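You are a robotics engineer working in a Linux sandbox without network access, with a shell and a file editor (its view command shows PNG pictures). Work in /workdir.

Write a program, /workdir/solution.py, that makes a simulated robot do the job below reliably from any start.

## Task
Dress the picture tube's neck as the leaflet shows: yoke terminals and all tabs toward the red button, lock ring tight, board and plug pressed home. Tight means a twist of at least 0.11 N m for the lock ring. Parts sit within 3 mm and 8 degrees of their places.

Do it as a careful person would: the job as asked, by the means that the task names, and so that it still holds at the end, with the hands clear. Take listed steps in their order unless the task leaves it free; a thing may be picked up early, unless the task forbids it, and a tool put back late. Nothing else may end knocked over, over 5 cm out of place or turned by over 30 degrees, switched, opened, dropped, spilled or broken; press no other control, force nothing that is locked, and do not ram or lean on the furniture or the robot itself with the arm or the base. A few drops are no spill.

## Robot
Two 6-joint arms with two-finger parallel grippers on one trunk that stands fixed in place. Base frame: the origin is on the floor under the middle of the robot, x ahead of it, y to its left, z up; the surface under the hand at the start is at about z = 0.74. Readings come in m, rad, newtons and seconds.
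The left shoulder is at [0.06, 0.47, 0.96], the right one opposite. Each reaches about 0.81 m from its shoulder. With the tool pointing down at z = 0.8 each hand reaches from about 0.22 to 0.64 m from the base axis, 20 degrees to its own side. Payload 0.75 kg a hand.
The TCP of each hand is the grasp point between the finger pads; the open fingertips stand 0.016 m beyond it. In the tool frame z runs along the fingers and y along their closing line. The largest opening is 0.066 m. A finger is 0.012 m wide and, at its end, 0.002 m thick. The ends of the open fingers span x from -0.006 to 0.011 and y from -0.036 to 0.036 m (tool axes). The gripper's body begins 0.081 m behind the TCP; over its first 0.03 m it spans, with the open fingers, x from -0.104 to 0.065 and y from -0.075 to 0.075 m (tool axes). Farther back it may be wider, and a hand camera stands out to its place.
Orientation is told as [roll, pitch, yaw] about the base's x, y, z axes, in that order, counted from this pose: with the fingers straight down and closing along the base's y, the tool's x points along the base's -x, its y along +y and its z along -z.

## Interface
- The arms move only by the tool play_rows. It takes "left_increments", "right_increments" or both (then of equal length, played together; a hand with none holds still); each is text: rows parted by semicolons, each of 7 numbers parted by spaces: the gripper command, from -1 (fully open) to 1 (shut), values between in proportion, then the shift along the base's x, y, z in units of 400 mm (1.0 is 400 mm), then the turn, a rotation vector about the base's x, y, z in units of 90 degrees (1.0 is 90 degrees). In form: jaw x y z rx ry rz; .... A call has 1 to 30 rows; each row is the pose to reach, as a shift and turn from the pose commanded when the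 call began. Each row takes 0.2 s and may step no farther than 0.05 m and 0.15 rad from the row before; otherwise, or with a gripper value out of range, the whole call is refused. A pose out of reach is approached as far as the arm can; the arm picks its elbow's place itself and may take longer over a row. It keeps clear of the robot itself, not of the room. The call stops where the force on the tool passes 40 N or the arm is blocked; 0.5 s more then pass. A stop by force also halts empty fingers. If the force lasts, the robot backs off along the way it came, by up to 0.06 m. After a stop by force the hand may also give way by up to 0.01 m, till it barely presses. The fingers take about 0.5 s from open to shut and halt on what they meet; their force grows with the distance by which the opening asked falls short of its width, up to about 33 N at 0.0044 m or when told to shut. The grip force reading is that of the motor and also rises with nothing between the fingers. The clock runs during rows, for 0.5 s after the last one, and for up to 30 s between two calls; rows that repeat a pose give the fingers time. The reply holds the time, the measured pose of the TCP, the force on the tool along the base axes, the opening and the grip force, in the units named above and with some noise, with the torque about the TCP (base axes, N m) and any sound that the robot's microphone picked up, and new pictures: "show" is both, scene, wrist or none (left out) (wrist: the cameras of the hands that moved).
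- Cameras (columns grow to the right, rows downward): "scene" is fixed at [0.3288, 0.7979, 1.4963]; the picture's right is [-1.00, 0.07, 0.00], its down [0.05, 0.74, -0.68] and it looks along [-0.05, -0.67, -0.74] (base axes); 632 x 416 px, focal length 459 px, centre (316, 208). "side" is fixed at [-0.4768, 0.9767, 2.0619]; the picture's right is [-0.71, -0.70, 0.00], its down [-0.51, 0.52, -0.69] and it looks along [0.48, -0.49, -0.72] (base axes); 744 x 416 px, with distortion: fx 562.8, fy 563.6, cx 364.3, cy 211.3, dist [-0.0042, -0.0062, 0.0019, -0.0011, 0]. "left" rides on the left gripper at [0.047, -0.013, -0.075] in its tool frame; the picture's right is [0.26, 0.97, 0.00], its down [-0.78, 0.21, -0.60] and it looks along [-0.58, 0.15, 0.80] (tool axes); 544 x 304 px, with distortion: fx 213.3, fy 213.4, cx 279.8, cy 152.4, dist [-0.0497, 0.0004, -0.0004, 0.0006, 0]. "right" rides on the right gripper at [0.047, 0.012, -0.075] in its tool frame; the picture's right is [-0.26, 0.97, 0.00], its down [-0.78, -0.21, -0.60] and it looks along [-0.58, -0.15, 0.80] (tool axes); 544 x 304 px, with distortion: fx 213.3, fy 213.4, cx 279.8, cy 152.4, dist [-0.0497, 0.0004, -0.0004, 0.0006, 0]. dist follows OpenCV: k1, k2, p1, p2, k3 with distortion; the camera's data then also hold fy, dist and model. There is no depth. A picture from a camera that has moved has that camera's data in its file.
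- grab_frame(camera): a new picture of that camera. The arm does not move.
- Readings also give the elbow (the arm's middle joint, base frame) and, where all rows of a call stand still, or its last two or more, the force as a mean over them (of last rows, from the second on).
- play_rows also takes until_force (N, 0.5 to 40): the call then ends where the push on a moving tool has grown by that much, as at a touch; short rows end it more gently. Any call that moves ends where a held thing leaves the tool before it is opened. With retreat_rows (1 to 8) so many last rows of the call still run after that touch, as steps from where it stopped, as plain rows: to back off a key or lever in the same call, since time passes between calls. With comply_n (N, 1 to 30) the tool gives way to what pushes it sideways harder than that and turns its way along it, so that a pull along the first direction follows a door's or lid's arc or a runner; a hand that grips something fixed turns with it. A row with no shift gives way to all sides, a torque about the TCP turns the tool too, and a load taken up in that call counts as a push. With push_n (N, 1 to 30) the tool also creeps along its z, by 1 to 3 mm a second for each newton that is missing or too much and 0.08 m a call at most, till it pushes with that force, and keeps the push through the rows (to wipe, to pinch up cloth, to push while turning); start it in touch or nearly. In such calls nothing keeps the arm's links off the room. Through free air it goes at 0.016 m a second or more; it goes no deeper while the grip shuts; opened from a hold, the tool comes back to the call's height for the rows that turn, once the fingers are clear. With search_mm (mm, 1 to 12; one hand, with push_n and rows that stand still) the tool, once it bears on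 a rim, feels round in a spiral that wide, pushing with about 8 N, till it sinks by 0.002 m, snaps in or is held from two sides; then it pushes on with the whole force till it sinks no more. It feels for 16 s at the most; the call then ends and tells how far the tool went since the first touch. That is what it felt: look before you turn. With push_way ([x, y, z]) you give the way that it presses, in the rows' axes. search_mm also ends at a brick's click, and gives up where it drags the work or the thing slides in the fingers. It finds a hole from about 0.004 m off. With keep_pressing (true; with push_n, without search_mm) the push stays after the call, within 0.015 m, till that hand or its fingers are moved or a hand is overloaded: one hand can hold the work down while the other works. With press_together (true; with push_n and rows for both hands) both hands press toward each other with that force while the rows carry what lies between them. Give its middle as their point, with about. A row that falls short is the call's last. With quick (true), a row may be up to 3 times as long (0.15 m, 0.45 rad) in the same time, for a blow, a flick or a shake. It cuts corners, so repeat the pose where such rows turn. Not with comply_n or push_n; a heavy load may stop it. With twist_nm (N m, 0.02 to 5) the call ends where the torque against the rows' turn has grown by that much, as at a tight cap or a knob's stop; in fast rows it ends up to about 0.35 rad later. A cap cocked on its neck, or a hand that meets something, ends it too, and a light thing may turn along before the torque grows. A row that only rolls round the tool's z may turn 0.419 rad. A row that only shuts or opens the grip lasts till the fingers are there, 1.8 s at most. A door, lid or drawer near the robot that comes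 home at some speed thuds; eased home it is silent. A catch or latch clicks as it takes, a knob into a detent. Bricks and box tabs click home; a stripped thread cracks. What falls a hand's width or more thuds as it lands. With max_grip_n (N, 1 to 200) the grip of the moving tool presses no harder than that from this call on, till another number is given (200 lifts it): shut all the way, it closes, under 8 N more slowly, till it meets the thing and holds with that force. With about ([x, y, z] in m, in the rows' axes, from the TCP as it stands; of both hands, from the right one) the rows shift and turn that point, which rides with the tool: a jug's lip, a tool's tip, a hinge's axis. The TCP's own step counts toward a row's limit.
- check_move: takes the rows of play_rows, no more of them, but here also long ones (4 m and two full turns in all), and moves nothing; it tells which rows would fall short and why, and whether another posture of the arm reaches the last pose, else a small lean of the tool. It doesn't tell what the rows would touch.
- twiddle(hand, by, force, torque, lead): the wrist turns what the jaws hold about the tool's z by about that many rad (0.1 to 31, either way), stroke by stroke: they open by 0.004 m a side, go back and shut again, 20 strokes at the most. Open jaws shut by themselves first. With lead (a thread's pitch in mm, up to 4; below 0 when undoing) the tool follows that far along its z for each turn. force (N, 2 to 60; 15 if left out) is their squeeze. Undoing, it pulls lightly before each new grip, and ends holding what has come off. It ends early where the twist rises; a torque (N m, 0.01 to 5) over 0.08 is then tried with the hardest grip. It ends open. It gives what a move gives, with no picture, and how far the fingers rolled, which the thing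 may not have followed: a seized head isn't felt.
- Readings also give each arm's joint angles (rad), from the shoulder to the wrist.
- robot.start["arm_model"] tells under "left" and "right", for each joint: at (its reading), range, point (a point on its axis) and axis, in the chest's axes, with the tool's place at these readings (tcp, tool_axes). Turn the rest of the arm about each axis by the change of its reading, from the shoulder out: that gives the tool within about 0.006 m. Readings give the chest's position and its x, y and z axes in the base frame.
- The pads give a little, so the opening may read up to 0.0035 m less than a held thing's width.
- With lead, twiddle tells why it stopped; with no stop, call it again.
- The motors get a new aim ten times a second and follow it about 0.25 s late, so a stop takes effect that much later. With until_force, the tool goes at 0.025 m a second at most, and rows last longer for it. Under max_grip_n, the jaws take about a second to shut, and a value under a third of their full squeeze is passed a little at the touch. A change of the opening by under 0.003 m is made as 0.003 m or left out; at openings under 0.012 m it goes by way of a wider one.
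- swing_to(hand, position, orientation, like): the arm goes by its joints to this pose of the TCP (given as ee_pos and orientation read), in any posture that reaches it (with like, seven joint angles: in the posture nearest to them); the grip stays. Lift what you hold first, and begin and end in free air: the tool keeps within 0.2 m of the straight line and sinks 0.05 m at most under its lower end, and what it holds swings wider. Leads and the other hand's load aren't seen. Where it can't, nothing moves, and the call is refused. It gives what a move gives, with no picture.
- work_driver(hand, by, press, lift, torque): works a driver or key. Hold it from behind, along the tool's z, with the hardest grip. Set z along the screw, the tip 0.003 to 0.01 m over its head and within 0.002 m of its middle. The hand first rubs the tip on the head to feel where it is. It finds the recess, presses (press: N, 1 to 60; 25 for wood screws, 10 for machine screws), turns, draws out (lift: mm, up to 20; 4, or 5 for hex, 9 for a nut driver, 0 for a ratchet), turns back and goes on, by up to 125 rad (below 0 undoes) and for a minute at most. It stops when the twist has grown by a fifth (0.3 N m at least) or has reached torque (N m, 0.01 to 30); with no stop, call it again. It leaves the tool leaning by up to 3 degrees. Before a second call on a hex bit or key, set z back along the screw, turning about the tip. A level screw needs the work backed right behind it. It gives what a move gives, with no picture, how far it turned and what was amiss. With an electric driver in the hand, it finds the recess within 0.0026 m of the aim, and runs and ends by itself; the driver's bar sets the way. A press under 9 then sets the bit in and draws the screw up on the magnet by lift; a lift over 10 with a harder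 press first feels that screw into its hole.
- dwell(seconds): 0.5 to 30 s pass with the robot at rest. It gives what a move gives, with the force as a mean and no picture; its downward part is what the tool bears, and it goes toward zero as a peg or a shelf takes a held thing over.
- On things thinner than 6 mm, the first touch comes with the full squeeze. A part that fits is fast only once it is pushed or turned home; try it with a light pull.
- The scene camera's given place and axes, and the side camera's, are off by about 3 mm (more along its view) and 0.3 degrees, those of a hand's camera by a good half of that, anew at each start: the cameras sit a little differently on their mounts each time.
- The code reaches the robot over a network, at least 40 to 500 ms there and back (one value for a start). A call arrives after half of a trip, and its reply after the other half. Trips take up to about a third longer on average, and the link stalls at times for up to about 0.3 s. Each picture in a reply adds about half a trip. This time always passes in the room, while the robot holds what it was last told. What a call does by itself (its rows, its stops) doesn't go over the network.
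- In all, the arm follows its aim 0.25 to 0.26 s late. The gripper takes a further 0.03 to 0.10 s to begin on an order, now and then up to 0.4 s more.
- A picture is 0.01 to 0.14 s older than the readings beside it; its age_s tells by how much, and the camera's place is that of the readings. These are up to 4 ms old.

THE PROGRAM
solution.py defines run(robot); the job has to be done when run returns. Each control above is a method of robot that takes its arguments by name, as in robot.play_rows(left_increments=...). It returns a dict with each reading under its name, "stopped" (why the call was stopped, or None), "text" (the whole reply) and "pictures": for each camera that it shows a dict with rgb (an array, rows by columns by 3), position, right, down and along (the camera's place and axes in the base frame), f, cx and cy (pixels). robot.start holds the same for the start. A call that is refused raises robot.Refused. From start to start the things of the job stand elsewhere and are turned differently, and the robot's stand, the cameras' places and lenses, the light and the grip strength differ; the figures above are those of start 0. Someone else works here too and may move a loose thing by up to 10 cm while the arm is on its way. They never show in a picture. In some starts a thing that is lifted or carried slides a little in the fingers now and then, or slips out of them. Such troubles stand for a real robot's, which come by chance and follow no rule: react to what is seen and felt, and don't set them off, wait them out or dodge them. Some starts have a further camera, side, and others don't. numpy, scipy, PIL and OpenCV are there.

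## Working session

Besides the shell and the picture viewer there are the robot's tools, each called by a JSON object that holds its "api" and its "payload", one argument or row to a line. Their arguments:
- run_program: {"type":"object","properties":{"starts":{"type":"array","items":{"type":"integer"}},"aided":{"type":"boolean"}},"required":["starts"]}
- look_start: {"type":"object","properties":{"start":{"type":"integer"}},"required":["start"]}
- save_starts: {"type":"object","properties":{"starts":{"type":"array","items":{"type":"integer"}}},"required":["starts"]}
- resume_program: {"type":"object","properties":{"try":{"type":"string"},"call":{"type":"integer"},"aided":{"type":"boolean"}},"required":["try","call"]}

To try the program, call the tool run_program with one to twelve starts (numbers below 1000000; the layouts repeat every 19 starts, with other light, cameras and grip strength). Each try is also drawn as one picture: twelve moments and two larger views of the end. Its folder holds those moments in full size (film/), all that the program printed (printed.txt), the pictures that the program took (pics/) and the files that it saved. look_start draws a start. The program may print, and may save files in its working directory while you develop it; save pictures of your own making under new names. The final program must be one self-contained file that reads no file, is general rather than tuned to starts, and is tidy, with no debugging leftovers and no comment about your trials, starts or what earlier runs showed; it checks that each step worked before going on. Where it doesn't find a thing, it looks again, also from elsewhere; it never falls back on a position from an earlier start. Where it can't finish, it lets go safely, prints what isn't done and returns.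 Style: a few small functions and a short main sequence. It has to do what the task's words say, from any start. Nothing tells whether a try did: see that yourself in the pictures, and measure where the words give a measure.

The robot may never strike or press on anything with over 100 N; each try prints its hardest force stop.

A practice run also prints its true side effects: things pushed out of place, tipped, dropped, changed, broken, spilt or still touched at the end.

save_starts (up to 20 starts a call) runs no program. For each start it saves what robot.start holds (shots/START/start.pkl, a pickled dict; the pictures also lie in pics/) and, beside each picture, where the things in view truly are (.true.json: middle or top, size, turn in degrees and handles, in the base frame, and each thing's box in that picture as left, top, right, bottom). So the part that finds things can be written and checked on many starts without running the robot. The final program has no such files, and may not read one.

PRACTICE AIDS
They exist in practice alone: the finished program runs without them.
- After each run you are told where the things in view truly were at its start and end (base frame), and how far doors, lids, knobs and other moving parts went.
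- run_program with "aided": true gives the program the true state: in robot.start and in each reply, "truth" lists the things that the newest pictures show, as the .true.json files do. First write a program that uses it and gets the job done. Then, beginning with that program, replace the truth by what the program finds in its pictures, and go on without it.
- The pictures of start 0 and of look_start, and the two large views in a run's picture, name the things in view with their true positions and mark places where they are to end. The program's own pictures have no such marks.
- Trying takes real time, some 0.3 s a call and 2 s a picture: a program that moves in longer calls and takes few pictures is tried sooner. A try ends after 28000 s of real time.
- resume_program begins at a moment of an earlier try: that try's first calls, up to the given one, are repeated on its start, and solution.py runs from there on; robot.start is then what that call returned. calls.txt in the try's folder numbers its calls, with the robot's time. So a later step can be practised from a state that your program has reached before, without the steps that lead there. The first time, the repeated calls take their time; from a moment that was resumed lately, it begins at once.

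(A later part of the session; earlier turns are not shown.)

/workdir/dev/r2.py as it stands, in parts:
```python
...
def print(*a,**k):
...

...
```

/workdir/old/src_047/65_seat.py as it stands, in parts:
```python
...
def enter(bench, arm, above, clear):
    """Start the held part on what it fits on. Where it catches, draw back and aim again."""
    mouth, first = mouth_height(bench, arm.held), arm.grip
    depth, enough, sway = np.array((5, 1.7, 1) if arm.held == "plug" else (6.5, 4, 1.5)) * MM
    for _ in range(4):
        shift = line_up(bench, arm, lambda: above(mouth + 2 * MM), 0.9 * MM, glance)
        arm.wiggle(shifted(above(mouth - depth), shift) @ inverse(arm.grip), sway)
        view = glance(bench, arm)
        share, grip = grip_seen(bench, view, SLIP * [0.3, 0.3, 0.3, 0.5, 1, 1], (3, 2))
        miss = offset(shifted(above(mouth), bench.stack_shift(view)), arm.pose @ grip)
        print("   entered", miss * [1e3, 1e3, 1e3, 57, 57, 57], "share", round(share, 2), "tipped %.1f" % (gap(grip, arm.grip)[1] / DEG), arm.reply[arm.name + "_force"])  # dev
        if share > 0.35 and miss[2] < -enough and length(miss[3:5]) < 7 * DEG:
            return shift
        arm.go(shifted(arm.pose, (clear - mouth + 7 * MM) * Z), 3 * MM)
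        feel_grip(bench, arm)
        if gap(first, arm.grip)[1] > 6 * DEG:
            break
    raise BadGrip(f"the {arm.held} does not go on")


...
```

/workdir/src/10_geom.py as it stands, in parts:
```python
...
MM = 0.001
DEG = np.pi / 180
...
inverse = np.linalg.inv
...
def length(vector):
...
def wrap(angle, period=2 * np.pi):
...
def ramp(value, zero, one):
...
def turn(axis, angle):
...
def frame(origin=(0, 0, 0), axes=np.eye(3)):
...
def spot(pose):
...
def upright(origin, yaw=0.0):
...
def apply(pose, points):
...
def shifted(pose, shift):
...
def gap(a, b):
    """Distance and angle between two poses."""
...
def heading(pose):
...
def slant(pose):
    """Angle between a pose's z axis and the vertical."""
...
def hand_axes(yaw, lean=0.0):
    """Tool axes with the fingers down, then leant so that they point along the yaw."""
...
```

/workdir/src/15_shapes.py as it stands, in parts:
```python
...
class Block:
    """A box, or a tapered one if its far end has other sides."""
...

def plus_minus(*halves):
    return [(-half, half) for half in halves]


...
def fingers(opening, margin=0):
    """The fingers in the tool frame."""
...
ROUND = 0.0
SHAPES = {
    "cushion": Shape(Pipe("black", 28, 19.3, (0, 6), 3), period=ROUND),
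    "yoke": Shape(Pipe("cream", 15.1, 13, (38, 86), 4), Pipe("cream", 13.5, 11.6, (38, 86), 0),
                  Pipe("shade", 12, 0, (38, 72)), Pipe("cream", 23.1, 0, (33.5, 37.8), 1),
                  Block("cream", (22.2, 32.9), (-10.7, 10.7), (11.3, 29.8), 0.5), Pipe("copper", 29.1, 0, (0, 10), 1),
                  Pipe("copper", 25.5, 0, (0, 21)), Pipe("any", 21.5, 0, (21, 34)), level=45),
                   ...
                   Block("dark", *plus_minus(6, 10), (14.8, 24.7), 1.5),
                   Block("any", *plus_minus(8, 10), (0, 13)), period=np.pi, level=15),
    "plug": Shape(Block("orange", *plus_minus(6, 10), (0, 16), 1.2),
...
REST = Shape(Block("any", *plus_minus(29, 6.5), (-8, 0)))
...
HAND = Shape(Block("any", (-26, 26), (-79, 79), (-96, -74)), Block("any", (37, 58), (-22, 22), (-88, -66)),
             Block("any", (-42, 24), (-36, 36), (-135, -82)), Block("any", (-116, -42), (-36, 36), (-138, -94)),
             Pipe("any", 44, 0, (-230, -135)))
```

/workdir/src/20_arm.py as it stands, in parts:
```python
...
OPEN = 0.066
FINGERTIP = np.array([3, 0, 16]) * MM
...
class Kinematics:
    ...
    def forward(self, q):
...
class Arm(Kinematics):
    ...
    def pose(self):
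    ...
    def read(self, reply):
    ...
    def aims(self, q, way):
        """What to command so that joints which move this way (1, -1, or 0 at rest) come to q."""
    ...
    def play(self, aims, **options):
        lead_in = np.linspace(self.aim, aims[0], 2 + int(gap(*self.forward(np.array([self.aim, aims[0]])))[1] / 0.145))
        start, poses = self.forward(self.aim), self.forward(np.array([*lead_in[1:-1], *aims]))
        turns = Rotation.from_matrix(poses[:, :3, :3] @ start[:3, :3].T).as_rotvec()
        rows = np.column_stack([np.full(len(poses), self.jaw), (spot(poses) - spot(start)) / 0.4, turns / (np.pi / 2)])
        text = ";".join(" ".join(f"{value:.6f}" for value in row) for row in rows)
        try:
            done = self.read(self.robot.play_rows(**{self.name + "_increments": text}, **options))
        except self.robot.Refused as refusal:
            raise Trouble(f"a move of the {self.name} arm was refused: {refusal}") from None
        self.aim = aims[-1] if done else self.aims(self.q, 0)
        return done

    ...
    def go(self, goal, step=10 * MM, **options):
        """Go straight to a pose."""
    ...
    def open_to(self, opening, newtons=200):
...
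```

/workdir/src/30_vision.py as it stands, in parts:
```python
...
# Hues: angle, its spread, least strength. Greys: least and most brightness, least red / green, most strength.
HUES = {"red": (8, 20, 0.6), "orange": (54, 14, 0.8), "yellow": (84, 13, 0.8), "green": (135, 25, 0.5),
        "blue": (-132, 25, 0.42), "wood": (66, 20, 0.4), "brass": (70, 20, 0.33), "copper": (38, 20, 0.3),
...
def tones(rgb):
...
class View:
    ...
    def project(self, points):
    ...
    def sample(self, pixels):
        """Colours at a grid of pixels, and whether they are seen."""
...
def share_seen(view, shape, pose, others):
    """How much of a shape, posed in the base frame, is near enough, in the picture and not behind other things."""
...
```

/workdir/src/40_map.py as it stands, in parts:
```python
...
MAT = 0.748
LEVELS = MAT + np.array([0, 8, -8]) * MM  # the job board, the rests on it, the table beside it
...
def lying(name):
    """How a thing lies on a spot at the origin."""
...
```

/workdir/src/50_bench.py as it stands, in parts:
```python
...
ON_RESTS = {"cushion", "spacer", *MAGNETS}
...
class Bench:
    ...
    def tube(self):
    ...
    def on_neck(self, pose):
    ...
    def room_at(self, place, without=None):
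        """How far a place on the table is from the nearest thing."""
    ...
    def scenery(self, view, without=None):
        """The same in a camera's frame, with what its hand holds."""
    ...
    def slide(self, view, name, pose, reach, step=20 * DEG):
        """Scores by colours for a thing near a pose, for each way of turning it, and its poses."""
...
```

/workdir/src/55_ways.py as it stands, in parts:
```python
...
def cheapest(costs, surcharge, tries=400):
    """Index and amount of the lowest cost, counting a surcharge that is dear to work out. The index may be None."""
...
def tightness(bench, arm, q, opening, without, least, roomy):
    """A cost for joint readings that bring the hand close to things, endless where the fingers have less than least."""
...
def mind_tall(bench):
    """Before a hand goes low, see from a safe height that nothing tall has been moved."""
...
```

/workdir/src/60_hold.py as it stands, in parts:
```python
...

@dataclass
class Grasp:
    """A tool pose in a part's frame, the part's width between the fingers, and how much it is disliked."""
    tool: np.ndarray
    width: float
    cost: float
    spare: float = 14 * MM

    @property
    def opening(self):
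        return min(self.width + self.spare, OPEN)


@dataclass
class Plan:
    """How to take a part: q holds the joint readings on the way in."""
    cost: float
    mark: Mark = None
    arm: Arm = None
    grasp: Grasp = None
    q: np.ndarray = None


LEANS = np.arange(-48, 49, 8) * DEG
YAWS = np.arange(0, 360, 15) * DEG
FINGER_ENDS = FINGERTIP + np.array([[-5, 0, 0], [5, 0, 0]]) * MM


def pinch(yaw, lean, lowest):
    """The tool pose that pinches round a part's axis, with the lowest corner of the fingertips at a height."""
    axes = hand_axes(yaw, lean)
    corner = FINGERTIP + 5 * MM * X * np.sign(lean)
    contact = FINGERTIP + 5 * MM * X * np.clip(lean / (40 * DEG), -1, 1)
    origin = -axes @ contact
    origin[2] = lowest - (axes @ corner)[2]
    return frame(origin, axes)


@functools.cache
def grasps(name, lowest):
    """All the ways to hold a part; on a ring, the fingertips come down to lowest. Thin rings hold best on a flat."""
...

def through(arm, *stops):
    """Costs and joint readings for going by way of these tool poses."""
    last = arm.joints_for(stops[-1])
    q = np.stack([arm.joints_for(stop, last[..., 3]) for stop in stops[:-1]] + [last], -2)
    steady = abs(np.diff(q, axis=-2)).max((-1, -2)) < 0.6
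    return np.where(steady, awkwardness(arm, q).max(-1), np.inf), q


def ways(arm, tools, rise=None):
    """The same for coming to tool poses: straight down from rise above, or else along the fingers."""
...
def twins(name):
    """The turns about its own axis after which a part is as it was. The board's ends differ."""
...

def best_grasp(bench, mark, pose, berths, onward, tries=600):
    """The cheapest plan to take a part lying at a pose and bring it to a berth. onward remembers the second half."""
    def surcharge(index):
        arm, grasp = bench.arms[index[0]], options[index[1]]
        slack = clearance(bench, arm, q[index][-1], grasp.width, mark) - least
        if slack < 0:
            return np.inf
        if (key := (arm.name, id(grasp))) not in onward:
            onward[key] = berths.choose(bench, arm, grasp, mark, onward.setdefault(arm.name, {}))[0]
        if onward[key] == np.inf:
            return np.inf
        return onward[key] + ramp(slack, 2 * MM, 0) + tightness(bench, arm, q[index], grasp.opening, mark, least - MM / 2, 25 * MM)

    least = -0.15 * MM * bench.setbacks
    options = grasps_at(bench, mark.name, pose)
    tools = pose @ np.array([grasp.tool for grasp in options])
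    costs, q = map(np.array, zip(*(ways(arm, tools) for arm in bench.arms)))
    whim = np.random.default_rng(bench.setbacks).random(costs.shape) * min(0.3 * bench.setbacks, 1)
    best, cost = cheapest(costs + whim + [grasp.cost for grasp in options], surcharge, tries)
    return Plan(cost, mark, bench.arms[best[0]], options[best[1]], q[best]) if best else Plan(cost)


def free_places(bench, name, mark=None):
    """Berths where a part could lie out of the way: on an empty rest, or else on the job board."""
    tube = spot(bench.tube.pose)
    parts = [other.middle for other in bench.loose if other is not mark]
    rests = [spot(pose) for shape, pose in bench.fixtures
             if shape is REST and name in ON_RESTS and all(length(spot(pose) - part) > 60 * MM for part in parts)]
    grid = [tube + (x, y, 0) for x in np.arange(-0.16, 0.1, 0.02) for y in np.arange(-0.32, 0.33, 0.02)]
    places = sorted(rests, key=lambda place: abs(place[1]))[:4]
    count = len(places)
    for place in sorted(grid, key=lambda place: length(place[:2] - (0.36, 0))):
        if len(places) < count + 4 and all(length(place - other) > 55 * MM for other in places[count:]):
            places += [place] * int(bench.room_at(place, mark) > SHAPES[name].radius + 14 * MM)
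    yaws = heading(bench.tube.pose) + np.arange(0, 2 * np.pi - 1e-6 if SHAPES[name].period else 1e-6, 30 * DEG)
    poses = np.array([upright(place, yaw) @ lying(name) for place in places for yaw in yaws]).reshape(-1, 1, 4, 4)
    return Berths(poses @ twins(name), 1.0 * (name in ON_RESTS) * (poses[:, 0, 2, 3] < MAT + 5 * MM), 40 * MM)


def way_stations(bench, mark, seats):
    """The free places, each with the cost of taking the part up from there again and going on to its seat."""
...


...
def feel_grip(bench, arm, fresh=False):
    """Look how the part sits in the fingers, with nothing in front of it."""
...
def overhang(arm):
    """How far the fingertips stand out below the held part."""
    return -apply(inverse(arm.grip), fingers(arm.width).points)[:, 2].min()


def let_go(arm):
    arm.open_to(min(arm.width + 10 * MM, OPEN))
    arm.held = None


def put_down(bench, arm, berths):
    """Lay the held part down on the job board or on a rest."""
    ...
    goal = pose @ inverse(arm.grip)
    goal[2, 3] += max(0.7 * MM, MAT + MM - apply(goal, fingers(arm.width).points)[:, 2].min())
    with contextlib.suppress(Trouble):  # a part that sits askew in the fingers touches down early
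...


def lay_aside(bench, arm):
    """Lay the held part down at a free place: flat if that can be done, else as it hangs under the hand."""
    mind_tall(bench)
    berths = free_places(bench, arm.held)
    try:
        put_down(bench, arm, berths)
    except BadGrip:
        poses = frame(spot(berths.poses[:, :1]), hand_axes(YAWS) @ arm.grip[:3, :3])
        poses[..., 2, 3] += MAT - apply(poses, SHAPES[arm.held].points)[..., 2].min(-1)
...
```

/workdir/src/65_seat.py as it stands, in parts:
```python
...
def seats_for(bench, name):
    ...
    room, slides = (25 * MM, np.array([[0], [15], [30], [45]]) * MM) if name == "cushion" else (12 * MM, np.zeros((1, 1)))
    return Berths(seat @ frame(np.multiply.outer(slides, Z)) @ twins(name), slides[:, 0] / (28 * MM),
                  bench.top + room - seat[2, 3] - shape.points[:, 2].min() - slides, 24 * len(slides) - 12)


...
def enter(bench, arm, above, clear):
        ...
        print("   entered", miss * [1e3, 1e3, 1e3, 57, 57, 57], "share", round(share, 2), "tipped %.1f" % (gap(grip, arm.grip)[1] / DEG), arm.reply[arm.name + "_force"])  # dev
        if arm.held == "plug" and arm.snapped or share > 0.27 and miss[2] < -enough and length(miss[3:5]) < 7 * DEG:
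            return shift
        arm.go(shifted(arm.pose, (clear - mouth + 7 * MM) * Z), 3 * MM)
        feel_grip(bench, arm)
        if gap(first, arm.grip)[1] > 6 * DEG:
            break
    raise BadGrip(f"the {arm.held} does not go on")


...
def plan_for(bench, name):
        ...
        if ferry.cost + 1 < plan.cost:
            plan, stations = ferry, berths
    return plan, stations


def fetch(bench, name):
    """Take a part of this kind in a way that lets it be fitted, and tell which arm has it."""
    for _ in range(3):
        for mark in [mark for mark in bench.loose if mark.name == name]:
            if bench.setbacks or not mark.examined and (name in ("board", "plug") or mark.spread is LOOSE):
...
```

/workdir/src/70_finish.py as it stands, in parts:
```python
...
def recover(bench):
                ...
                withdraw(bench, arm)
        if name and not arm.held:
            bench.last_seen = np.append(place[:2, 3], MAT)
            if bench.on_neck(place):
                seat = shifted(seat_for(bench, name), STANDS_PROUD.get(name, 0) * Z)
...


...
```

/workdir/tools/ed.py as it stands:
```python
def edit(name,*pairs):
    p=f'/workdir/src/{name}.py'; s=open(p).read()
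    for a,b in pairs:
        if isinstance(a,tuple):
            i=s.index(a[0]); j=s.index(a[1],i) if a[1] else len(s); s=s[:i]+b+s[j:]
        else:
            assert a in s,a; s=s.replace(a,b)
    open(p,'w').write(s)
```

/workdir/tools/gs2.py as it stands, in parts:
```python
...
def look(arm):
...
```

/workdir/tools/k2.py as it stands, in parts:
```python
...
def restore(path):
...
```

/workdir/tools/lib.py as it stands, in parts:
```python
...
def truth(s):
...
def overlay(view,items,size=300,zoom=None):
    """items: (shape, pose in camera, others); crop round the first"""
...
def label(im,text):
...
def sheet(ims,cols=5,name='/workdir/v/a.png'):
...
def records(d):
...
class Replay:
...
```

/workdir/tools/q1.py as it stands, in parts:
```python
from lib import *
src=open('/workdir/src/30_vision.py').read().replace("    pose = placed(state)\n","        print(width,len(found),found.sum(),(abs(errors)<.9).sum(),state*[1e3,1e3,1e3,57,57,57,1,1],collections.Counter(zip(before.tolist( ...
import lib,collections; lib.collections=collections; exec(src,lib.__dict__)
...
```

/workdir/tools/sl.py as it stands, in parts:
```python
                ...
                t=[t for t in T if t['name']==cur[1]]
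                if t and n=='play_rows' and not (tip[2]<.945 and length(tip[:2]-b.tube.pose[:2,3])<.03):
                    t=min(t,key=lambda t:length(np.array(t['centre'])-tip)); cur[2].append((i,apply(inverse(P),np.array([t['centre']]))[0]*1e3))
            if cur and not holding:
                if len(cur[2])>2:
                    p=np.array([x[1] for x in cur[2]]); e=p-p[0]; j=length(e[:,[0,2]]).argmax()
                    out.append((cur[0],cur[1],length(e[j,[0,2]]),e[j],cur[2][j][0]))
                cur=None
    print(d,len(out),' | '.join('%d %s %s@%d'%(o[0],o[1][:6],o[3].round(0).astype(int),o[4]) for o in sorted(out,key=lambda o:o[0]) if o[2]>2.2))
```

```bash
cd /workdir/tools; python3 - <<'E'
s=open('sl.py').read()
s=s.replace("    out=[]\n","    out=[]; tb=[t for t in truth(int(d.split('start')[1])) if t['name']=='picture tube'][0]['centre']; off=spot(b.tube.pose)-[*tb[:2],MAT]\n")
s=s.replace("np.array([t['centre']]))","np.array([t['centre']])+off)").replace("and n=='play_rows' ","")
s=s.replace("length(e[:,[0,2]]).argmax()","len(e)-1").replace("o[2]>2.2","o[2]>2.4")
open('sl.py','w').write(s)
E
python3 sl.py ../runs/047* ../runs/048* ../runs/05[12]*
```

```text
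047_start0 17 237 magnet [ 2  1 -2]@244 | 345 magnet [4 1 0]@348 | 380 magnet [-2  2  2]@383 | 412 spacer [3 0 1]@415 | 451 magnet [-1  1  2]@454 | 1013 spark  [3 1 0]@1040
047_start10 2 143 rubber [0 4 5]@151
047_start12 10 149 magnet [-2  1  1]@152 | 256 magnet [4 1 0]@259 | 352 spacer [ 4  0 -1]@356 | 383 magnet [ 3 -1 -1]@386
047_start14 15 152 magnet [ 3 -2  0]@155 | 342 spacer [3 1 1]@345 | 457 spacer [-3  2  0]@460 | 527 magnet [-3 -1  0]@534 | 599 lock r [ 2  0 -1]@610
047_start5 9 230 spacer [ 4  2 -2]@233 | 304 magnet [5 0 1]@307 | 506 magnet [ 5  0 -2]@509
047_start6 9 295 magnet [-2 -1  1]@298 | 389 spacer [ 2 -1  0]@392
048_start100 15 80 rubber [4 0 4]@87 | 111 deflec [ 3 -1  1]@124 | 285 magnet [-4  0 -1]@288 | 330 spacer [ 3  3 -1]@333 | 404 magnet [ 5  1 -1]@407
048_start101 14 155 magnet [3 1 1]@158 | 190 magnet [ 3 -1  0]@193 | 233 spacer [4 0 0]@236 | 407 magnet [ 1 -1  5]@410 | 1171 neck b [0 0 4]@1201 | 1233 spark  [ 2 -1  1]@1297
048_start103 2 121 rubber [ 3 -1  4]@124
048_start104 2 
048_start105 14 222 magnet [3 0 0]@226 | 308 spacer [ 4  2 -1]@311 | 352 magnet [ 3  1 -1]@355 | 390 magnet [-4  1  1]@393 | 905 spark  [5 0 1]@955
048_start107 12 148 magnet [-2  2  1]@151 | 367 spacer [3 1 0]@371
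051_start103 13 81 rubber [ 1 -2  5]@92 | 111 deflec [2 1 4]@135
051_start104 11 80 rubber [1 0 6]@87 | 151 magnet [-2  1  1]@154 | 323 magnet [1 0 6]@326 | 448 magnet [3 2 1]@451
051_start106 14 103 deflec [-5 -2  1]@119 | 180 magnet [-4 -2  3]@183 | 266 magnet [-5  2  1]@269 | 336 magnet [ 4 -1 -1]@340 | 375 spacer [ 3 -1  1]@378 | 410 magnet [ 5  1 -1]@414 | 450 magnet [-3 -2  1]@453 | 729 spark  [ 2 -3 -2]@742
052_start111 13 81 rubber [ 2  0 -3]@87 | 125 deflec [-4  2  0]@168 | 344 magnet [-4  1  0]@347 | 380 spacer [ 3  0 -1]@383 | 453 magnet [-4  0  1]@456 | 690 neck b [ 2 -2  3]@708
052_start112 17 81 rubber [ 5 -1  5]@94 | 818 spark  [1 1 3]@827
052_start113 13 85 rubber [ 4 -3 -2]@96 | 116 deflec [-2 -4  2]@147 | 167 magnet [8 0 0]@170 | 211 magnet [ 7 -3 -1]@214 | 285 magnet [-3  1  0]@288 | 319 magnet [-6 -2  0]@322 | 363 spacer [ 7  2 -1]@366 | 406 magnet [4 2 0]@409 | 436 magnet [-3  0  2]@439 | 488 lock r [4 1 0]@493 | 779 spark  [ 6 -4  1]@799
052_start116 13 239 magnet [-2  0  0]@242 | 617 neck b [ 4 -1  4]@640 | 659 spark  [19  2 -2]@825
052_start123 12 85 rubber [1 0 5]@91 | 161 magnet [-1  0  3]@164 | 272 magnet [-1 -1  4]@275 | 418 magnet [3 1 0]@421 | 730 neck b [0 0 3]@733
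052_start127 13 237 spacer [-3 -1  1]@240 | 281 magnet [ 4 -1 -1]@284 | 370 spacer [ 3  1 -2]@373
```

```bash
cd /workdir/tools; python3 j.py 052_start123 735 790 | grep grab | head -24 | tr '\n' ' '; python3 pic.py 052_start123 3 1 735-765
```

```text
736 grab {'camera': 'right'} 738 grab {'camera': 'right'} 740 grab {'camera': 'right'} 742 grab {'camera': 'right'} 744 grab {'camera': 'right'} 746 grab {'camera': 'right'} 750 grab {'camera': 'left'} 754 grab {'camera': 'right'} 758 grab {'camera': 'left'} 762 grab {'camera': 'left'} 764 grab {'camera': 'left'} 768 grab {'camera': 'left'} 773 grab {'camera': 'right'} 776 grab {'camera': 'right'} 779 grab {'camera': 'right'} 782 grab {'camera': 'right'} 784 grab {'camera': 'right'} 788 grab {'camera': 'right'} 
```

View /workdir/v/a.png

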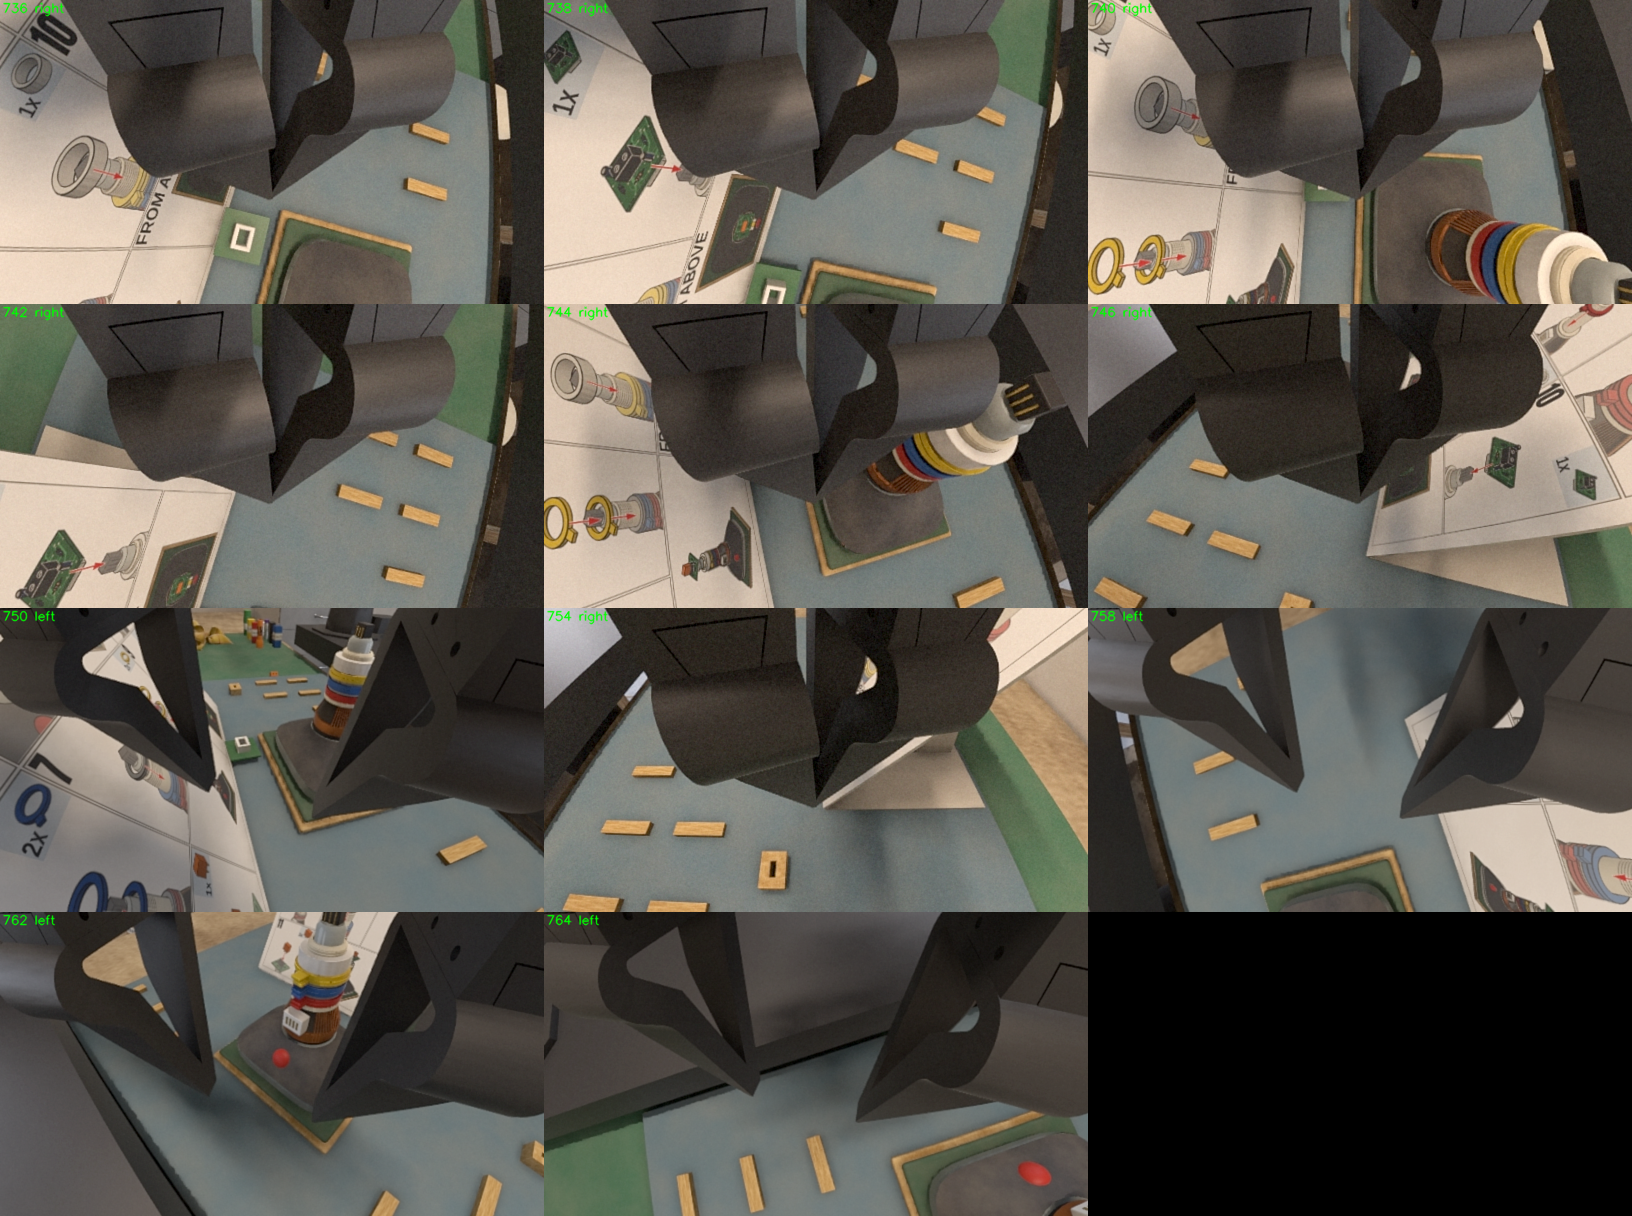

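```bash
cd /workdir/tools; cat > b1.py <<'E'
from lib import *
d='052_start123'; R=records(d); b=restore(f'/workdir/runs/{d}/cp_706.pkl',Replay(d)); ims=[]
b.loose=[m for m in b.loose if m.name!='board']
P=frame([.4855,-.0539,.7737],turn(Z,2*DEG)@turn(Y,np.pi))
for n in range(736,900):
    if R[n][0]!='grab_frame': continue
    arm=[a for a in b.arms if a.name==R[n][1]['camera']][0]
    j=max(i for i in range(n) if isinstance(R[i][2],dict) and 'left_force' in R[i][2]); arm.read(R[j][2]); b.robot.n=n-1; v=arm.look()
    if share_seen(v,SHAPES['board'],P,b.scenery(v))>.7:
        c=inverse(v.pose)@P
        rgb,_=v.sample(v.project(apply(c,np.array([[15,15,13],[-15,0,13],[15,-15,13],[7,0,0],[-7,0,0],[0,9,0]])*MM))[None]); a,b_,l=tones(rgb[0])
        print(n,np.arctan2(b_,a)[:3]/DEG,np.hypot(a,b_),l,b.slide(v,'board',P,9*MM)[0].max())
        ims.append(label(overlay(v,[(SHAPES['board'],c,b.scenery(v))],260),str(n)))
sheet(ims[:18],6)
E
python3 b1.py
```

```text
736 [132.46 133.69 134.05] [0.3  0.42 0.28 0.02 0.02 0.03] [4.66 4.47 4.74 5.24 5.33 5.29] 0.0
738 [-135.    136.76  137.99] [0.17 0.6  0.48 0.03 0.04 0.17] [1.79 4.3  4.46 5.27 5.3  1.79] 0.49503473285128125
750 [137.23 138.24 137.08] [0.64 0.63 0.26 0.03 0.03 0.05] [4.22 4.16 4.65 5.29 5.32 4.7 ] 0.698952996751882
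849 [133.15 134.86 133.35] [0.32 0.45 0.36 0.02 0.02 0.05] [4.55 4.36 4.54 5.35 5.38 5.21] 0.09957436034954394
851 [133.1  134.83 133.28] [0.32 0.44 0.36 0.02 0.01 0.05] [4.54 4.37 4.51 5.3  5.33 5.19] 0.05499944327857648
867 [137.47 131.53 137.84] [0.59 0.55 0.63 0.05 0.07 0.06] [4.33 4.26 4.29 5.09 5.29 5.  ] 0.7371775007659661
871 [139.6  133.45 140.59] [0.5  0.51 0.4  0.02 0.01 0.01] [4.18 3.95 4.15 5.16 5.14 5.22] 0.42694918485794214
874 [131.18 137.15 133.77] [0.26 0.46 0.52 0.02 0.01 0.01] [4.52 4.16 3.78 5.13 5.18 5.21] 0.20423182202045595
876 [137.59  92.98 136.06] [0.58 0.05 0.54 0.01 0.04 0.02] [3.89 4.41 3.64 4.59 4.55 4.59] 0.6420722135821131
880 [136.77 139.61 139.28] [0.59 0.56 0.49 0.04 0.04 0.01] [3.96 3.74 3.79 4.97 4.97 5.1 ] 0.6334355299801182
883 [133.05 129.38 132.99] [0.32 0.3  0.37 0.03 0.03 0.01] [4.24 4.18 4.21 4.89 4.92 4.82] 0.11309903246816463
887 [134.54 134.26 136.48] [0.56 0.03 0.57 0.02 0.01 0.01] [3.99 4.57 3.8  4.72 4.77 4.82] 0.6045957115112042
891 [139.01 132.25 137.36] [0.59 0.54 0.5  0.05 0.03 0.04] [3.97 3.78 3.79 4.97 5.   5.07] 0.6284352754692965
895 [135.82 137.38 137.78] [0.29 0.66 0.34 0.02 0.03 0.04] [4.32 3.5  4.11 4.87 4.79 4.73] 0.3495578512011021
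899 [138.27 113.26 136.09] [0.54 0.12 0.61 0.02 0.01 0.04] [4.03 4.07 3.76 4.78 4.63 4.86] 0.6247136450245245
```

View /workdir/v/a.png

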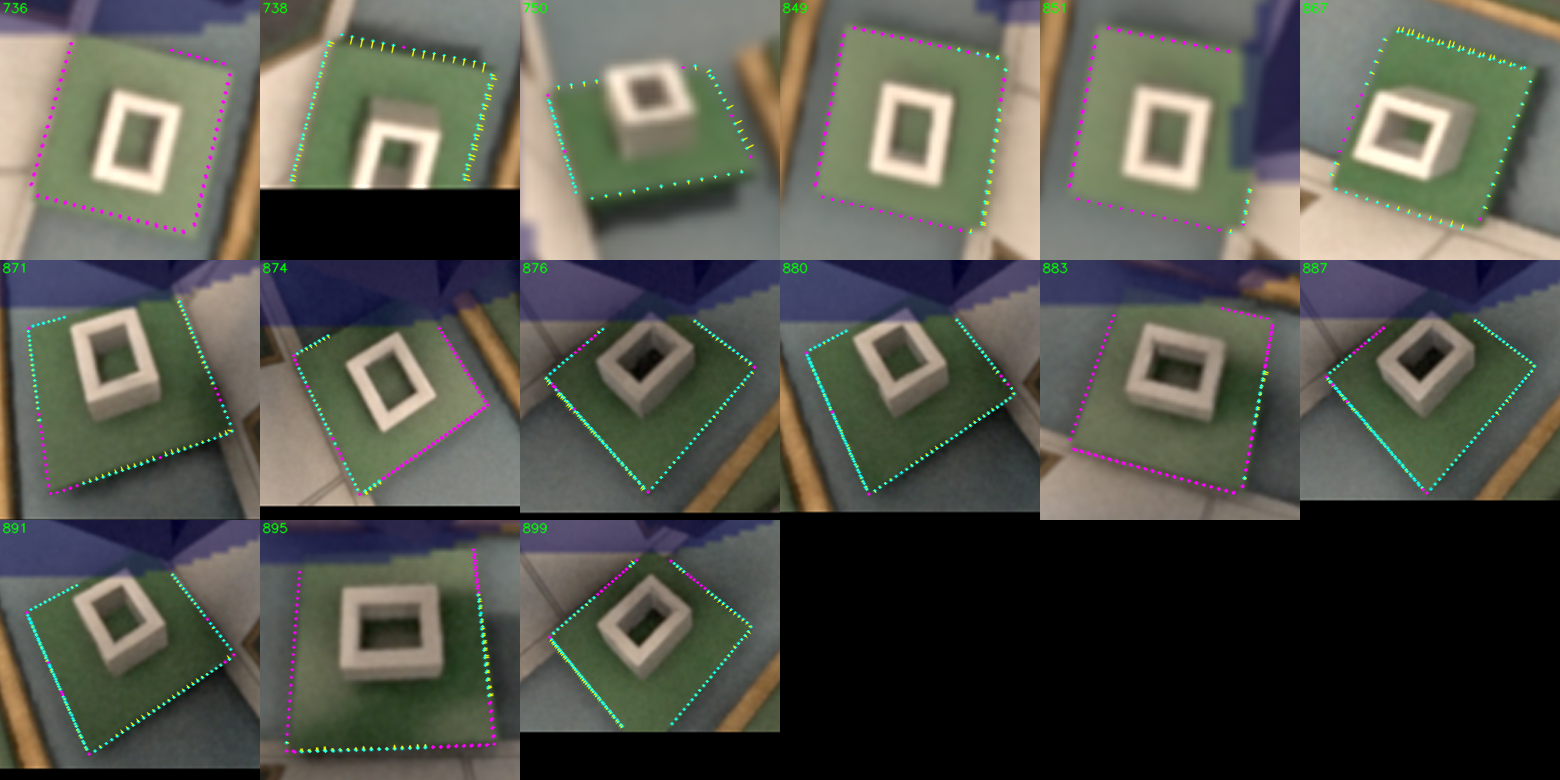

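```bash
cd /workdir; cp -r src old/src_052; cat tools/p2.py; cat > /tmp/e.py <<'E'
exec(open('/workdir/tools/ed.py').read())
edit('20_arm',
('''        lead_in = np.linspace(self.aim, aims[0], 2 + int(gap(*self.forward(np.array([self.aim, aims[0]])))[1] / 0.145))
''','''        distance, angle = gap(*self.forward(np.array([self.aim, aims[0]])))
        lead_in = np.linspace(self.aim, aims[0], 2 + int(max(distance / 0.045, angle / 0.145)))
'''))
edit('30_vision',('"green": (135, 25, 0.5)','"green": (135, 20, 0.3)'))
edit('15_shapes',('''Block("any", *plus_minus(8, 10), (0, 13)), period''','''Block("pale", *plus_minus(8, 10), (0.1, 13)), Block("any", *plus_minus(5, 7), (0, 1)), period'''))
edit('60_hold',
(('@functools.cache\ndef grasps(','def through('),'''def reaching(level, yaw, lean, depth):
    """The tool pose whose fingertips reach so many millimetres past a level on a part's axis."""
    return frame(level * MM * Z, hand_axes(yaw, lean)) @ frame(depth * MM * Z - FINGERTIP)


@functools.cache
def grasps(name, lowest):
    """All the ways to hold a part; on a ring, the fingertips come down to lowest. Thin rings hold best on a flat."""
    def cost(lean):
        return min((lean / (45 * DEG) - 0.2) ** 2, 2)

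    sides = ((0, 20 * MM), (np.pi / 2, 12 * MM), (np.pi, 20 * MM), (-np.pi / 2, 12 * MM))
    if name == "plug":
        return [Grasp(reaching(level, yaw, lean, depth), width,
                      (4.5 - depth) ** 2 / 30 + (spare < 14) / 2 + (level > 8) / 2 + ramp(abs(lean), 50 * DEG, 120 * DEG),
                      spare * MM)
                for yaw, width in sides for lean in ALL_ROUND for depth in (-2, 2, 4.5)
                for level, spare in ((8, 14), (8, 7), (12, 6))]
    if name == "board":
        by_edges = [Grasp(reaching(14, yaw, lean, depth), 46 * MM, cost(lean) + (10 - depth) / 8)
                    for yaw, _ in sides for lean in ALL_ROUND for depth in (10, 5)]
        return by_edges + [Grasp(pinch(yaw, lean, 17 * MM), width, cost(lean) + 1.5) for yaw, width in sides for lean in LEANS]
    if name == "yoke":
        return [Grasp(reaching(74, yaw, lean, 8), 30 * MM, cost(lean)) for yaw in YAWS for lean in ALL_ROUND[abs(ALL_ROUND) < 2]]
    shape = SHAPES[name]
    corner, tips_only = 0.8 * (shape.height < 5 * MM), 5.0 * (name == "cushion" and lowest > -2 * MM)
    return [Grasp(pinch(yaw, lean, lowest), 2 * shape.solids[0].radius - MM,
                  cost(lean) + corner * (i % 2) + tips_only * lean ** 2)
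            for i, yaw in enumerate(YAWS) for lean in LEANS if shape.period == ROUND or abs(np.sin(yaw)) < 0.88]


def grasps_at(bench, name, pose):
    """The same for a part at a pose: the fingers may reach past a ring on a rest, but not one on the neck."""
    if name == "lock ring":
        lowest = 3 * MM
    elif name not in ON_RESTS:
        lowest = 0
    else:
        lowest = 0.8 * MM if bench.on_neck(pose) else -5 * MM if pose[2, 3] > MAT + 5 * MM else -0.5 * MM
    options = grasps(name, lowest)
    tools = pose @ np.array([grasp.tool for grasp in options])
    floor = apply(pose, SHAPES[name].points)[:, 2].min() + 1.5 * MM if name == "plug" else LEVELS.min() - 3 * MM
    free = (apply(tools, FINGER_ENDS)[..., 2].min(1) > floor) & (apply(tools, HAND.points[::4])[..., 2].min(1) > LEVELS.min())
    return list(itertools.compress(options, free))


def firm(name, tool):
    """Whether a part held like this can be fitted: the plug pivots unless the fingers reach past its axis."""
    across = np.cross(tool[:3, 1], Z)
    return name != "plug" or (apply(tool, FINGER_ENDS) @ across * np.copysign(1, tool[:3, 2] @ across)).max() > 0.8 * MM


'''),
('YAWS = np.arange(0, 360, 15) * DEG\n','YAWS = np.arange(0, 360, 15) * DEG\nALL_ROUND = np.arange(-180, 180, 7.5) * DEG\n'),
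(('@dataclass\nclass Berths','def best_grasp('),'''@dataclass
class Berths:
    """Poses where a part may be set down from rise above: a row of twins for each place, and a cost for the row."""
    name: str
    poses: np.ndarray
    costs: np.ndarray
    rise: np.ndarray = 40 * MM
    tries: int = 12

    def choose(self, bench, arm, grasp, without, known=None):
        """Cost, pose and joint readings of the best berth for a part held in a certain way."""
        def surcharge(index):
            key = (q[index][-1] / 0.01).round().tobytes()
            if key not in known:
                known[key] = tightness(bench, arm, q[index], grasp.width + 8 * MM, without, -1.5 * MM, 14 * MM)
            return known[key]

        if bench.on_neck(self.poses[0, 0]) and not firm(self.name, grasp.tool):
            return np.inf, None, None
        tries, known = (5 * self.tries, {}) if known is None else (self.tries, known)
        tools = self.poses @ grasp.tool
        lift = np.maximum(bottom(SHAPES[self.name], self.poses[:, :1]) - bottom(fingers(grasp.width), tools[:, :1]), 0) + 1.5 * MM
        costs, q = ways(arm, shifted(tools, np.multiply.outer(lift, Z)), np.maximum(self.rise - lift, 5 * MM))
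        best, cost = cheapest(costs + self.costs[:, None], surcharge, tries)
        return (cost, None, None) if best is None else (cost, self.poses[best], q[best])


@dataclass
class Tippings:
    """Places where a part that cannot be laid down rightly is let go just over the job board, as nearly right as can be."""
    name: str
    places: np.ndarray

    def choose(self, bench, arm, grasp, without, known=None):
        tools = frame(0 * Z, hand_axes(YAWS[::2], ALL_ROUND[abs(ALL_ROUND) < 1.6, None]))
        poses = tools @ inverse(grasp.tool)
        part = bottom(SHAPES[self.name], poses[:, 0])
        fall = np.maximum(part - np.minimum(bottom(HAND, tools[:, 0]) - 8 * MM, bottom(fingers(grasp.width), tools[:, 0])), 0)
        askew = slant(poses[:, 0] @ inverse(lying(self.name)))
        if self.name not in ("board", "yoke"):
            askew = abs(wrap(askew, np.pi))
        costs = (askew / (45 * DEG)) ** 2 + (fall / (20 * MM)) ** 2
        poses = shifted(poses, self.places[:, None, None] + np.multiply.outer(fall - part, Z)[:, None])
        berths = Berths(self.name, np.concatenate(poses), np.tile(costs, len(self.places)), tries=30)
        return berths.choose(bench, arm, grasp, without, known)


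'''),
('''    options = grasps_at(bench, mark.name, pose)
''','''    if not (options := grasps_at(bench, mark.name, pose)):
        return Plan(np.inf)
'''),
(('def free_places(','def way_stations('),'''def free_spots(bench, name, mark=None):
    """Some places on the job board with room for a part, near the middle of both arms' reach."""
    grid = [spot(bench.tube.pose) + (x, y, 0) for x in np.arange(-0.16, 0.1, 0.02) for y in np.arange(-0.32, 0.33, 0.02)]
    places = []
    for place in sorted(grid, key=lambda place: length(place[:2] - (0.36, 0))):
        if len(places) < 4 and all(length(place - other) > 55 * MM for other in places):
            places += [place] * int(bench.room_at(place, mark) > SHAPES[name].radius + 14 * MM)
    return np.reshape(places, (-1, 3))


def free_places(bench, name, mark=None):
    """Berths where a part could lie out of the way: on an empty rest, or else on the job board."""
    parts = [other.middle for other in bench.loose if other is not mark]
    rests = [spot(pose) for shape, pose in bench.fixtures
             if shape is REST and name in ON_RESTS and all(length(spot(pose) - part) > 60 * MM for part in parts)]
    places = [*sorted(rests, key=lambda place: abs(place[1]))[:4], *free_spots(bench, name, mark)]
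    yaws = heading(bench.tube.pose) + np.arange(0, 2 * np.pi - 1e-6 if SHAPES[name].period else 1e-6, 30 * DEG)
    poses = np.array([upright(place, yaw) @ lying(name) for place in places for yaw in yaws]).reshape(-1, 1, 4, 4)
    return Berths(name, poses @ twins(name), 1.0 * (name in ON_RESTS) * (poses[:, 0, 2, 3] < MAT + 5 * MM))


'''),
(('def lay_aside(',None),'''def lay_aside(bench, arm):
    """Lay the held part down at a free place, flat if that can be done."""
    mind_tall(bench)
    try:
        put_down(bench, arm, free_places(bench, arm.held))
    except BadGrip:
        put_down(bench, arm, Tippings(arm.held, free_spots(bench, arm.held)))
'''),
('''    arm.open_to(min(arm.width + 10 * MM, OPEN))
    arm.held = None''','''    arm.open_to(min(arm.width + 10 * MM, OPEN))
    arm.held = None'''),
('''    return -apply(inverse(arm.grip), fingers(arm.width).points)[:, 2].min()''','''    return -bottom(fingers(arm.width), inverse(arm.grip))'''),
('''MAT + MM - apply(goal, fingers(arm.width).points)[:, 2].min())''','''MAT + MM - bottom(fingers(arm.width), goal))'''),
('''apply(pose, SHAPES[name].points)[:, 2].min() + 1.5 * MM if''','''bottom(SHAPES[name], pose) + 1.5 * MM if'''),
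('''(apply(tools, HAND.points[::4])[..., 2].min(1) > LEVELS.min())''','''(bottom(HAND, tools) > LEVELS.min())'''),
)
edit('15_shapes',('def plus_minus(','''def bottom(shape, pose):
    """The height of a shape's lowest point."""
    return (pose[..., 2, :3] @ shape.points.T).min(-1) + pose[..., 2, 3]


def plus_minus('''))
edit('65_seat',('return Berths(seat @','return Berths(name, seat @'),
('''            plan, stations = ferry, berths
    return plan, stations''','''            plan, stations = ferry, berths
    if not plan.arm:
        stations = Tippings(name, free_spots(bench, name, marks[0]))
        plan = best_grasp(bench, marks[0], marks[0].pose, stations, {})
        print("   tipping", plan.cost, time.process_time())  # dev
    return plan, stations'''),
('''        arm.go(shifted(arm.pose, (clear - mouth + 7 * MM) * Z), 3 * MM)
        feel_grip(bench, arm)
        if gap(first, arm.grip)[1] > 6 * DEG:
''','''        arm.go(shifted(arm.pose, (clear - mouth - min(miss[2], -7 * MM)) * Z), 3 * MM)
        feel_grip(bench, arm)
        if astray or gap(first, arm.grip)[1] > 6 * DEG:
'''),
('''        if arm.held == "plug" and arm.snapped or share > 0.27 and miss[2] < -enough and length(miss[3:5]) < 7 * DEG:
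''','''        astray = arm.held == "plug" and (length(miss[:2]) > 5.5 * MM or miss[2] < -11.5 * MM)
        inside = share > 0.27 and miss[2] < -enough and length(miss[3:5]) < 7 * DEG
        if arm.held == "plug" and arm.snapped or inside and not astray:
'''),
("    for _ in range(3):\n        for mark in [","    for _ in range(4):\n        for mark in ["))
edit('70_finish',('''        if name and not arm.held:
''','''        if name and not arm.held:
            arm.open_to(OPEN)
'''))
E
python3 /tmp/e.py; grep -h "entered" runs/05[012]*/log.txt | wc -l; grep -h -B3 "^The neck" runs/05[012]*/log.txt | grep -v "^--" | cut -c1-150; cd tools; python3 b1.py
```

```text
"""plans for every layout, from true poses"""
from lib import *
import lib; lib.VERBOSE=False
def ideal(s):
    class Stub: pass
    r=Stub(); r.start=pickle.load(open(f'/workdir/shots/{s}/start.pkl','rb')); b=Bench(r); b.rough=False
    for n,P in true_poses(s): b.add(b.stack if n=='tube' else b.loose,n,P,FLAT)
    t=[x for x in truth(s) if 'plug' in x['name']][0]
    b.add(b.loose,'plug',upright(t['centre'],(t['yaw']-90)*DEG)@frame(0*Z,turn(Y,t['tilt']*DEG))@frame(-4*MM*Z),FLAT)
    b.fixtures+=[(REST,upright(spot(m.pose),np.pi)) for m in b.loose if m.name in ON_RESTS]+[(SHAPES['holder'],frame(spot(b.tube.pose)+(.08,-.275,0)))]
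    return b
if __name__=='__main__':
  lib.print=lambda *a:None
  for s in map(int,sys.argv[1:]):
    b=ideal(s); txt=f'start {s}:'
    for name in ORDER:
        t=time.time(); plan,st=plan_for(b,name); marks=[m for m in b.loose if m.name==name]
        if plan.cost>1 or st or name=='plug': txt+=f' | {name} {plan.cost:.1f}'+(f' {plan.arm.name[0]} lean {180-slant(plan.grasp.tool)/DEG:.0f}' if plan.arm else '')+(' FERRY' if st else '')+' %.0fs'%(time.time()-t)
        b.loose.remove(plan.mark or marks[0]); b.add(b.stack,name,seat_for(b,name),SEATED)
    print(txt,flush=True)
117
  [1237] text: the right tool went since the first touch: [-0.0002, -0.0011, -0.0059]
  [1237] text: heard: snap
   entered [-0.39  0.39 -7.92  1.62 -1.64  0.69] share 1.0 tipped 0.2 [-0.1, -0.8, 1.0]
The neck is dressed.
  [773] text: the right tool went since the first touch: [-0.0011, -0.0016, -0.0077]
  [773] text: heard: snap
   entered [ 1.    0.5  -8.43  0.19 -1.41 -1.02] share 0.93 tipped 0.4 [-2.2, -4.1, -1.4]
The neck is dressed.
  [739] text: the right tool went since the first touch: [-0.0001, -0.0004, -0.0064]
  [739] text: heard: snap
   entered [-0.45 -0.4  -8.93  1.19 -1.34  0.54] share 1.0 tipped 0.2 [0.6, 0.2, -1.3]
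The neck is dressed.
  [746] text: the right tool went since the first touch: [-0.0003, -0.0011, -0.0078]
  [746] text: heard: snap
   entered [-0.47  0.05 -6.17  1.25 -2.18  0.43] share 1.0 tipped 0.3 [-0.8, -4.1, -1.4]
The neck is dressed.
  [869] text: the left tool went since the first touch: [-0.0002, 0.0016, -0.0076]
  [869] text: heard: snap
   entered [-0.05  0.35 -7.99 -0.82 -1.38 -0.6 ] share 0.0 tipped 0.0 [-0.3, 1.8, -1.6]
The neck is dressed.
  [796] text: the right tool went since the first touch: [-0.0004, -0.0015, -0.0082]
  [796] text: heard: snap
   entered [-0.86 -0.11 -9.14  2.05 -2.96  0.29] share 0.94 tipped 0.2 [-0.4, -4.2, -0.5]
The neck is dressed.
  [756] text: the right tool went since the first touch: [-0.0026, -0.0023, -0.0077]
  [756] text: heard: snap
   entered [ 1.34  0.29 -8.27 -1.31  1.62  0.66] share 1.0 tipped 0.1 [-1.0, -3.4, -1.6]
The neck is dressed.
736 [132.46 133.69 134.05] [0.3  0.42 0.28 0.02 0.02 0.03] [4.66 4.47 4.74 5.24 5.33 5.29] 0.6144605847210299
738 [-135.    136.76  137.99] [0.17 0.6  0.48 0.03 0.04 0.17] [1.79 4.3  4.46 5.27 5.3  1.79] 0.7933567835750308
750 [137.23 138.24 137.08] [0.64 0.63 0.26 0.03 0.03 0.05] [4.22 4.16 4.65 5.29 5.32 4.7 ] 0.6632533851211871
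849 [133.15 134.86 133.35] [0.32 0.45 0.36 0.02 0.02 0.05] [4.55 4.36 4.54 5.35 5.38 5.21] 0.7355834253166688
851 [133.1  134.83 133.28] [0.32 0.44 0.36 0.02 0.01 0.05] [4.54 4.37 4.51 5.3  5.33 5.19] 0.6800989979206622
867 [137.47 131.53 137.84] [0.59 0.55 0.63 0.05 0.07 0.06] [4.33 4.26 4.29 5.09 5.29 5.  ] 0.8002950160785646
871 [139.6  133.45 140.59] [0.5  0.51 0.4  0.02 0.01 0.01] [4.18 3.95 4.15 5.16 5.14 5.22] 0.8074442274295928
874 [131.18 137.15 133.77] [0.26 0.46 0.52 0.02 0.01 0.01] [4.52 4.16 3.78 5.13 5.18 5.21] 0.6828270039545947
876 [137.59  92.98 136.06] [0.58 0.05 0.54 0.01 0.04 0.02] [3.89 4.41 3.64 4.59 4.55 4.59] 0.8028246655732966
880 [136.77 139.61 139.28] [0.59 0.56 0.49 0.04 0.04 0.01] [3.96 3.74 3.79 4.97 4.97 5.1 ] 0.8470660799510656
883 [133.05 129.38 132.99] [0.32 0.3  0.37 0.03 0.03 0.01] [4.24 4.18 4.21 4.89 4.92 4.82] 0.6220236583051796
887 [134.54 134.26 136.48] [0.56 0.03 0.57 0.02 0.01 0.01] [3.99 4.57 3.8  4.72 4.77 4.82] 0.8158574716495884
891 [139.01 132.25 137.36] [0.59 0.54 0.5  0.05 0.03 0.04] [3.97 3.78 3.79 4.97 5.   5.07] 0.8286597627179966
895 [135.82 137.38 137.78] [0.29 0.66 0.34 0.02 0.03 0.04] [4.32 3.5  4.11 4.87 4.79 4.73] 0.7150212934419812
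899 [138.27 113.26 136.09] [0.54 0.12 0.61 0.02 0.01 0.04] [4.03 4.07 3.76 4.78 4.63 4.86] 0.8357260880688381
```

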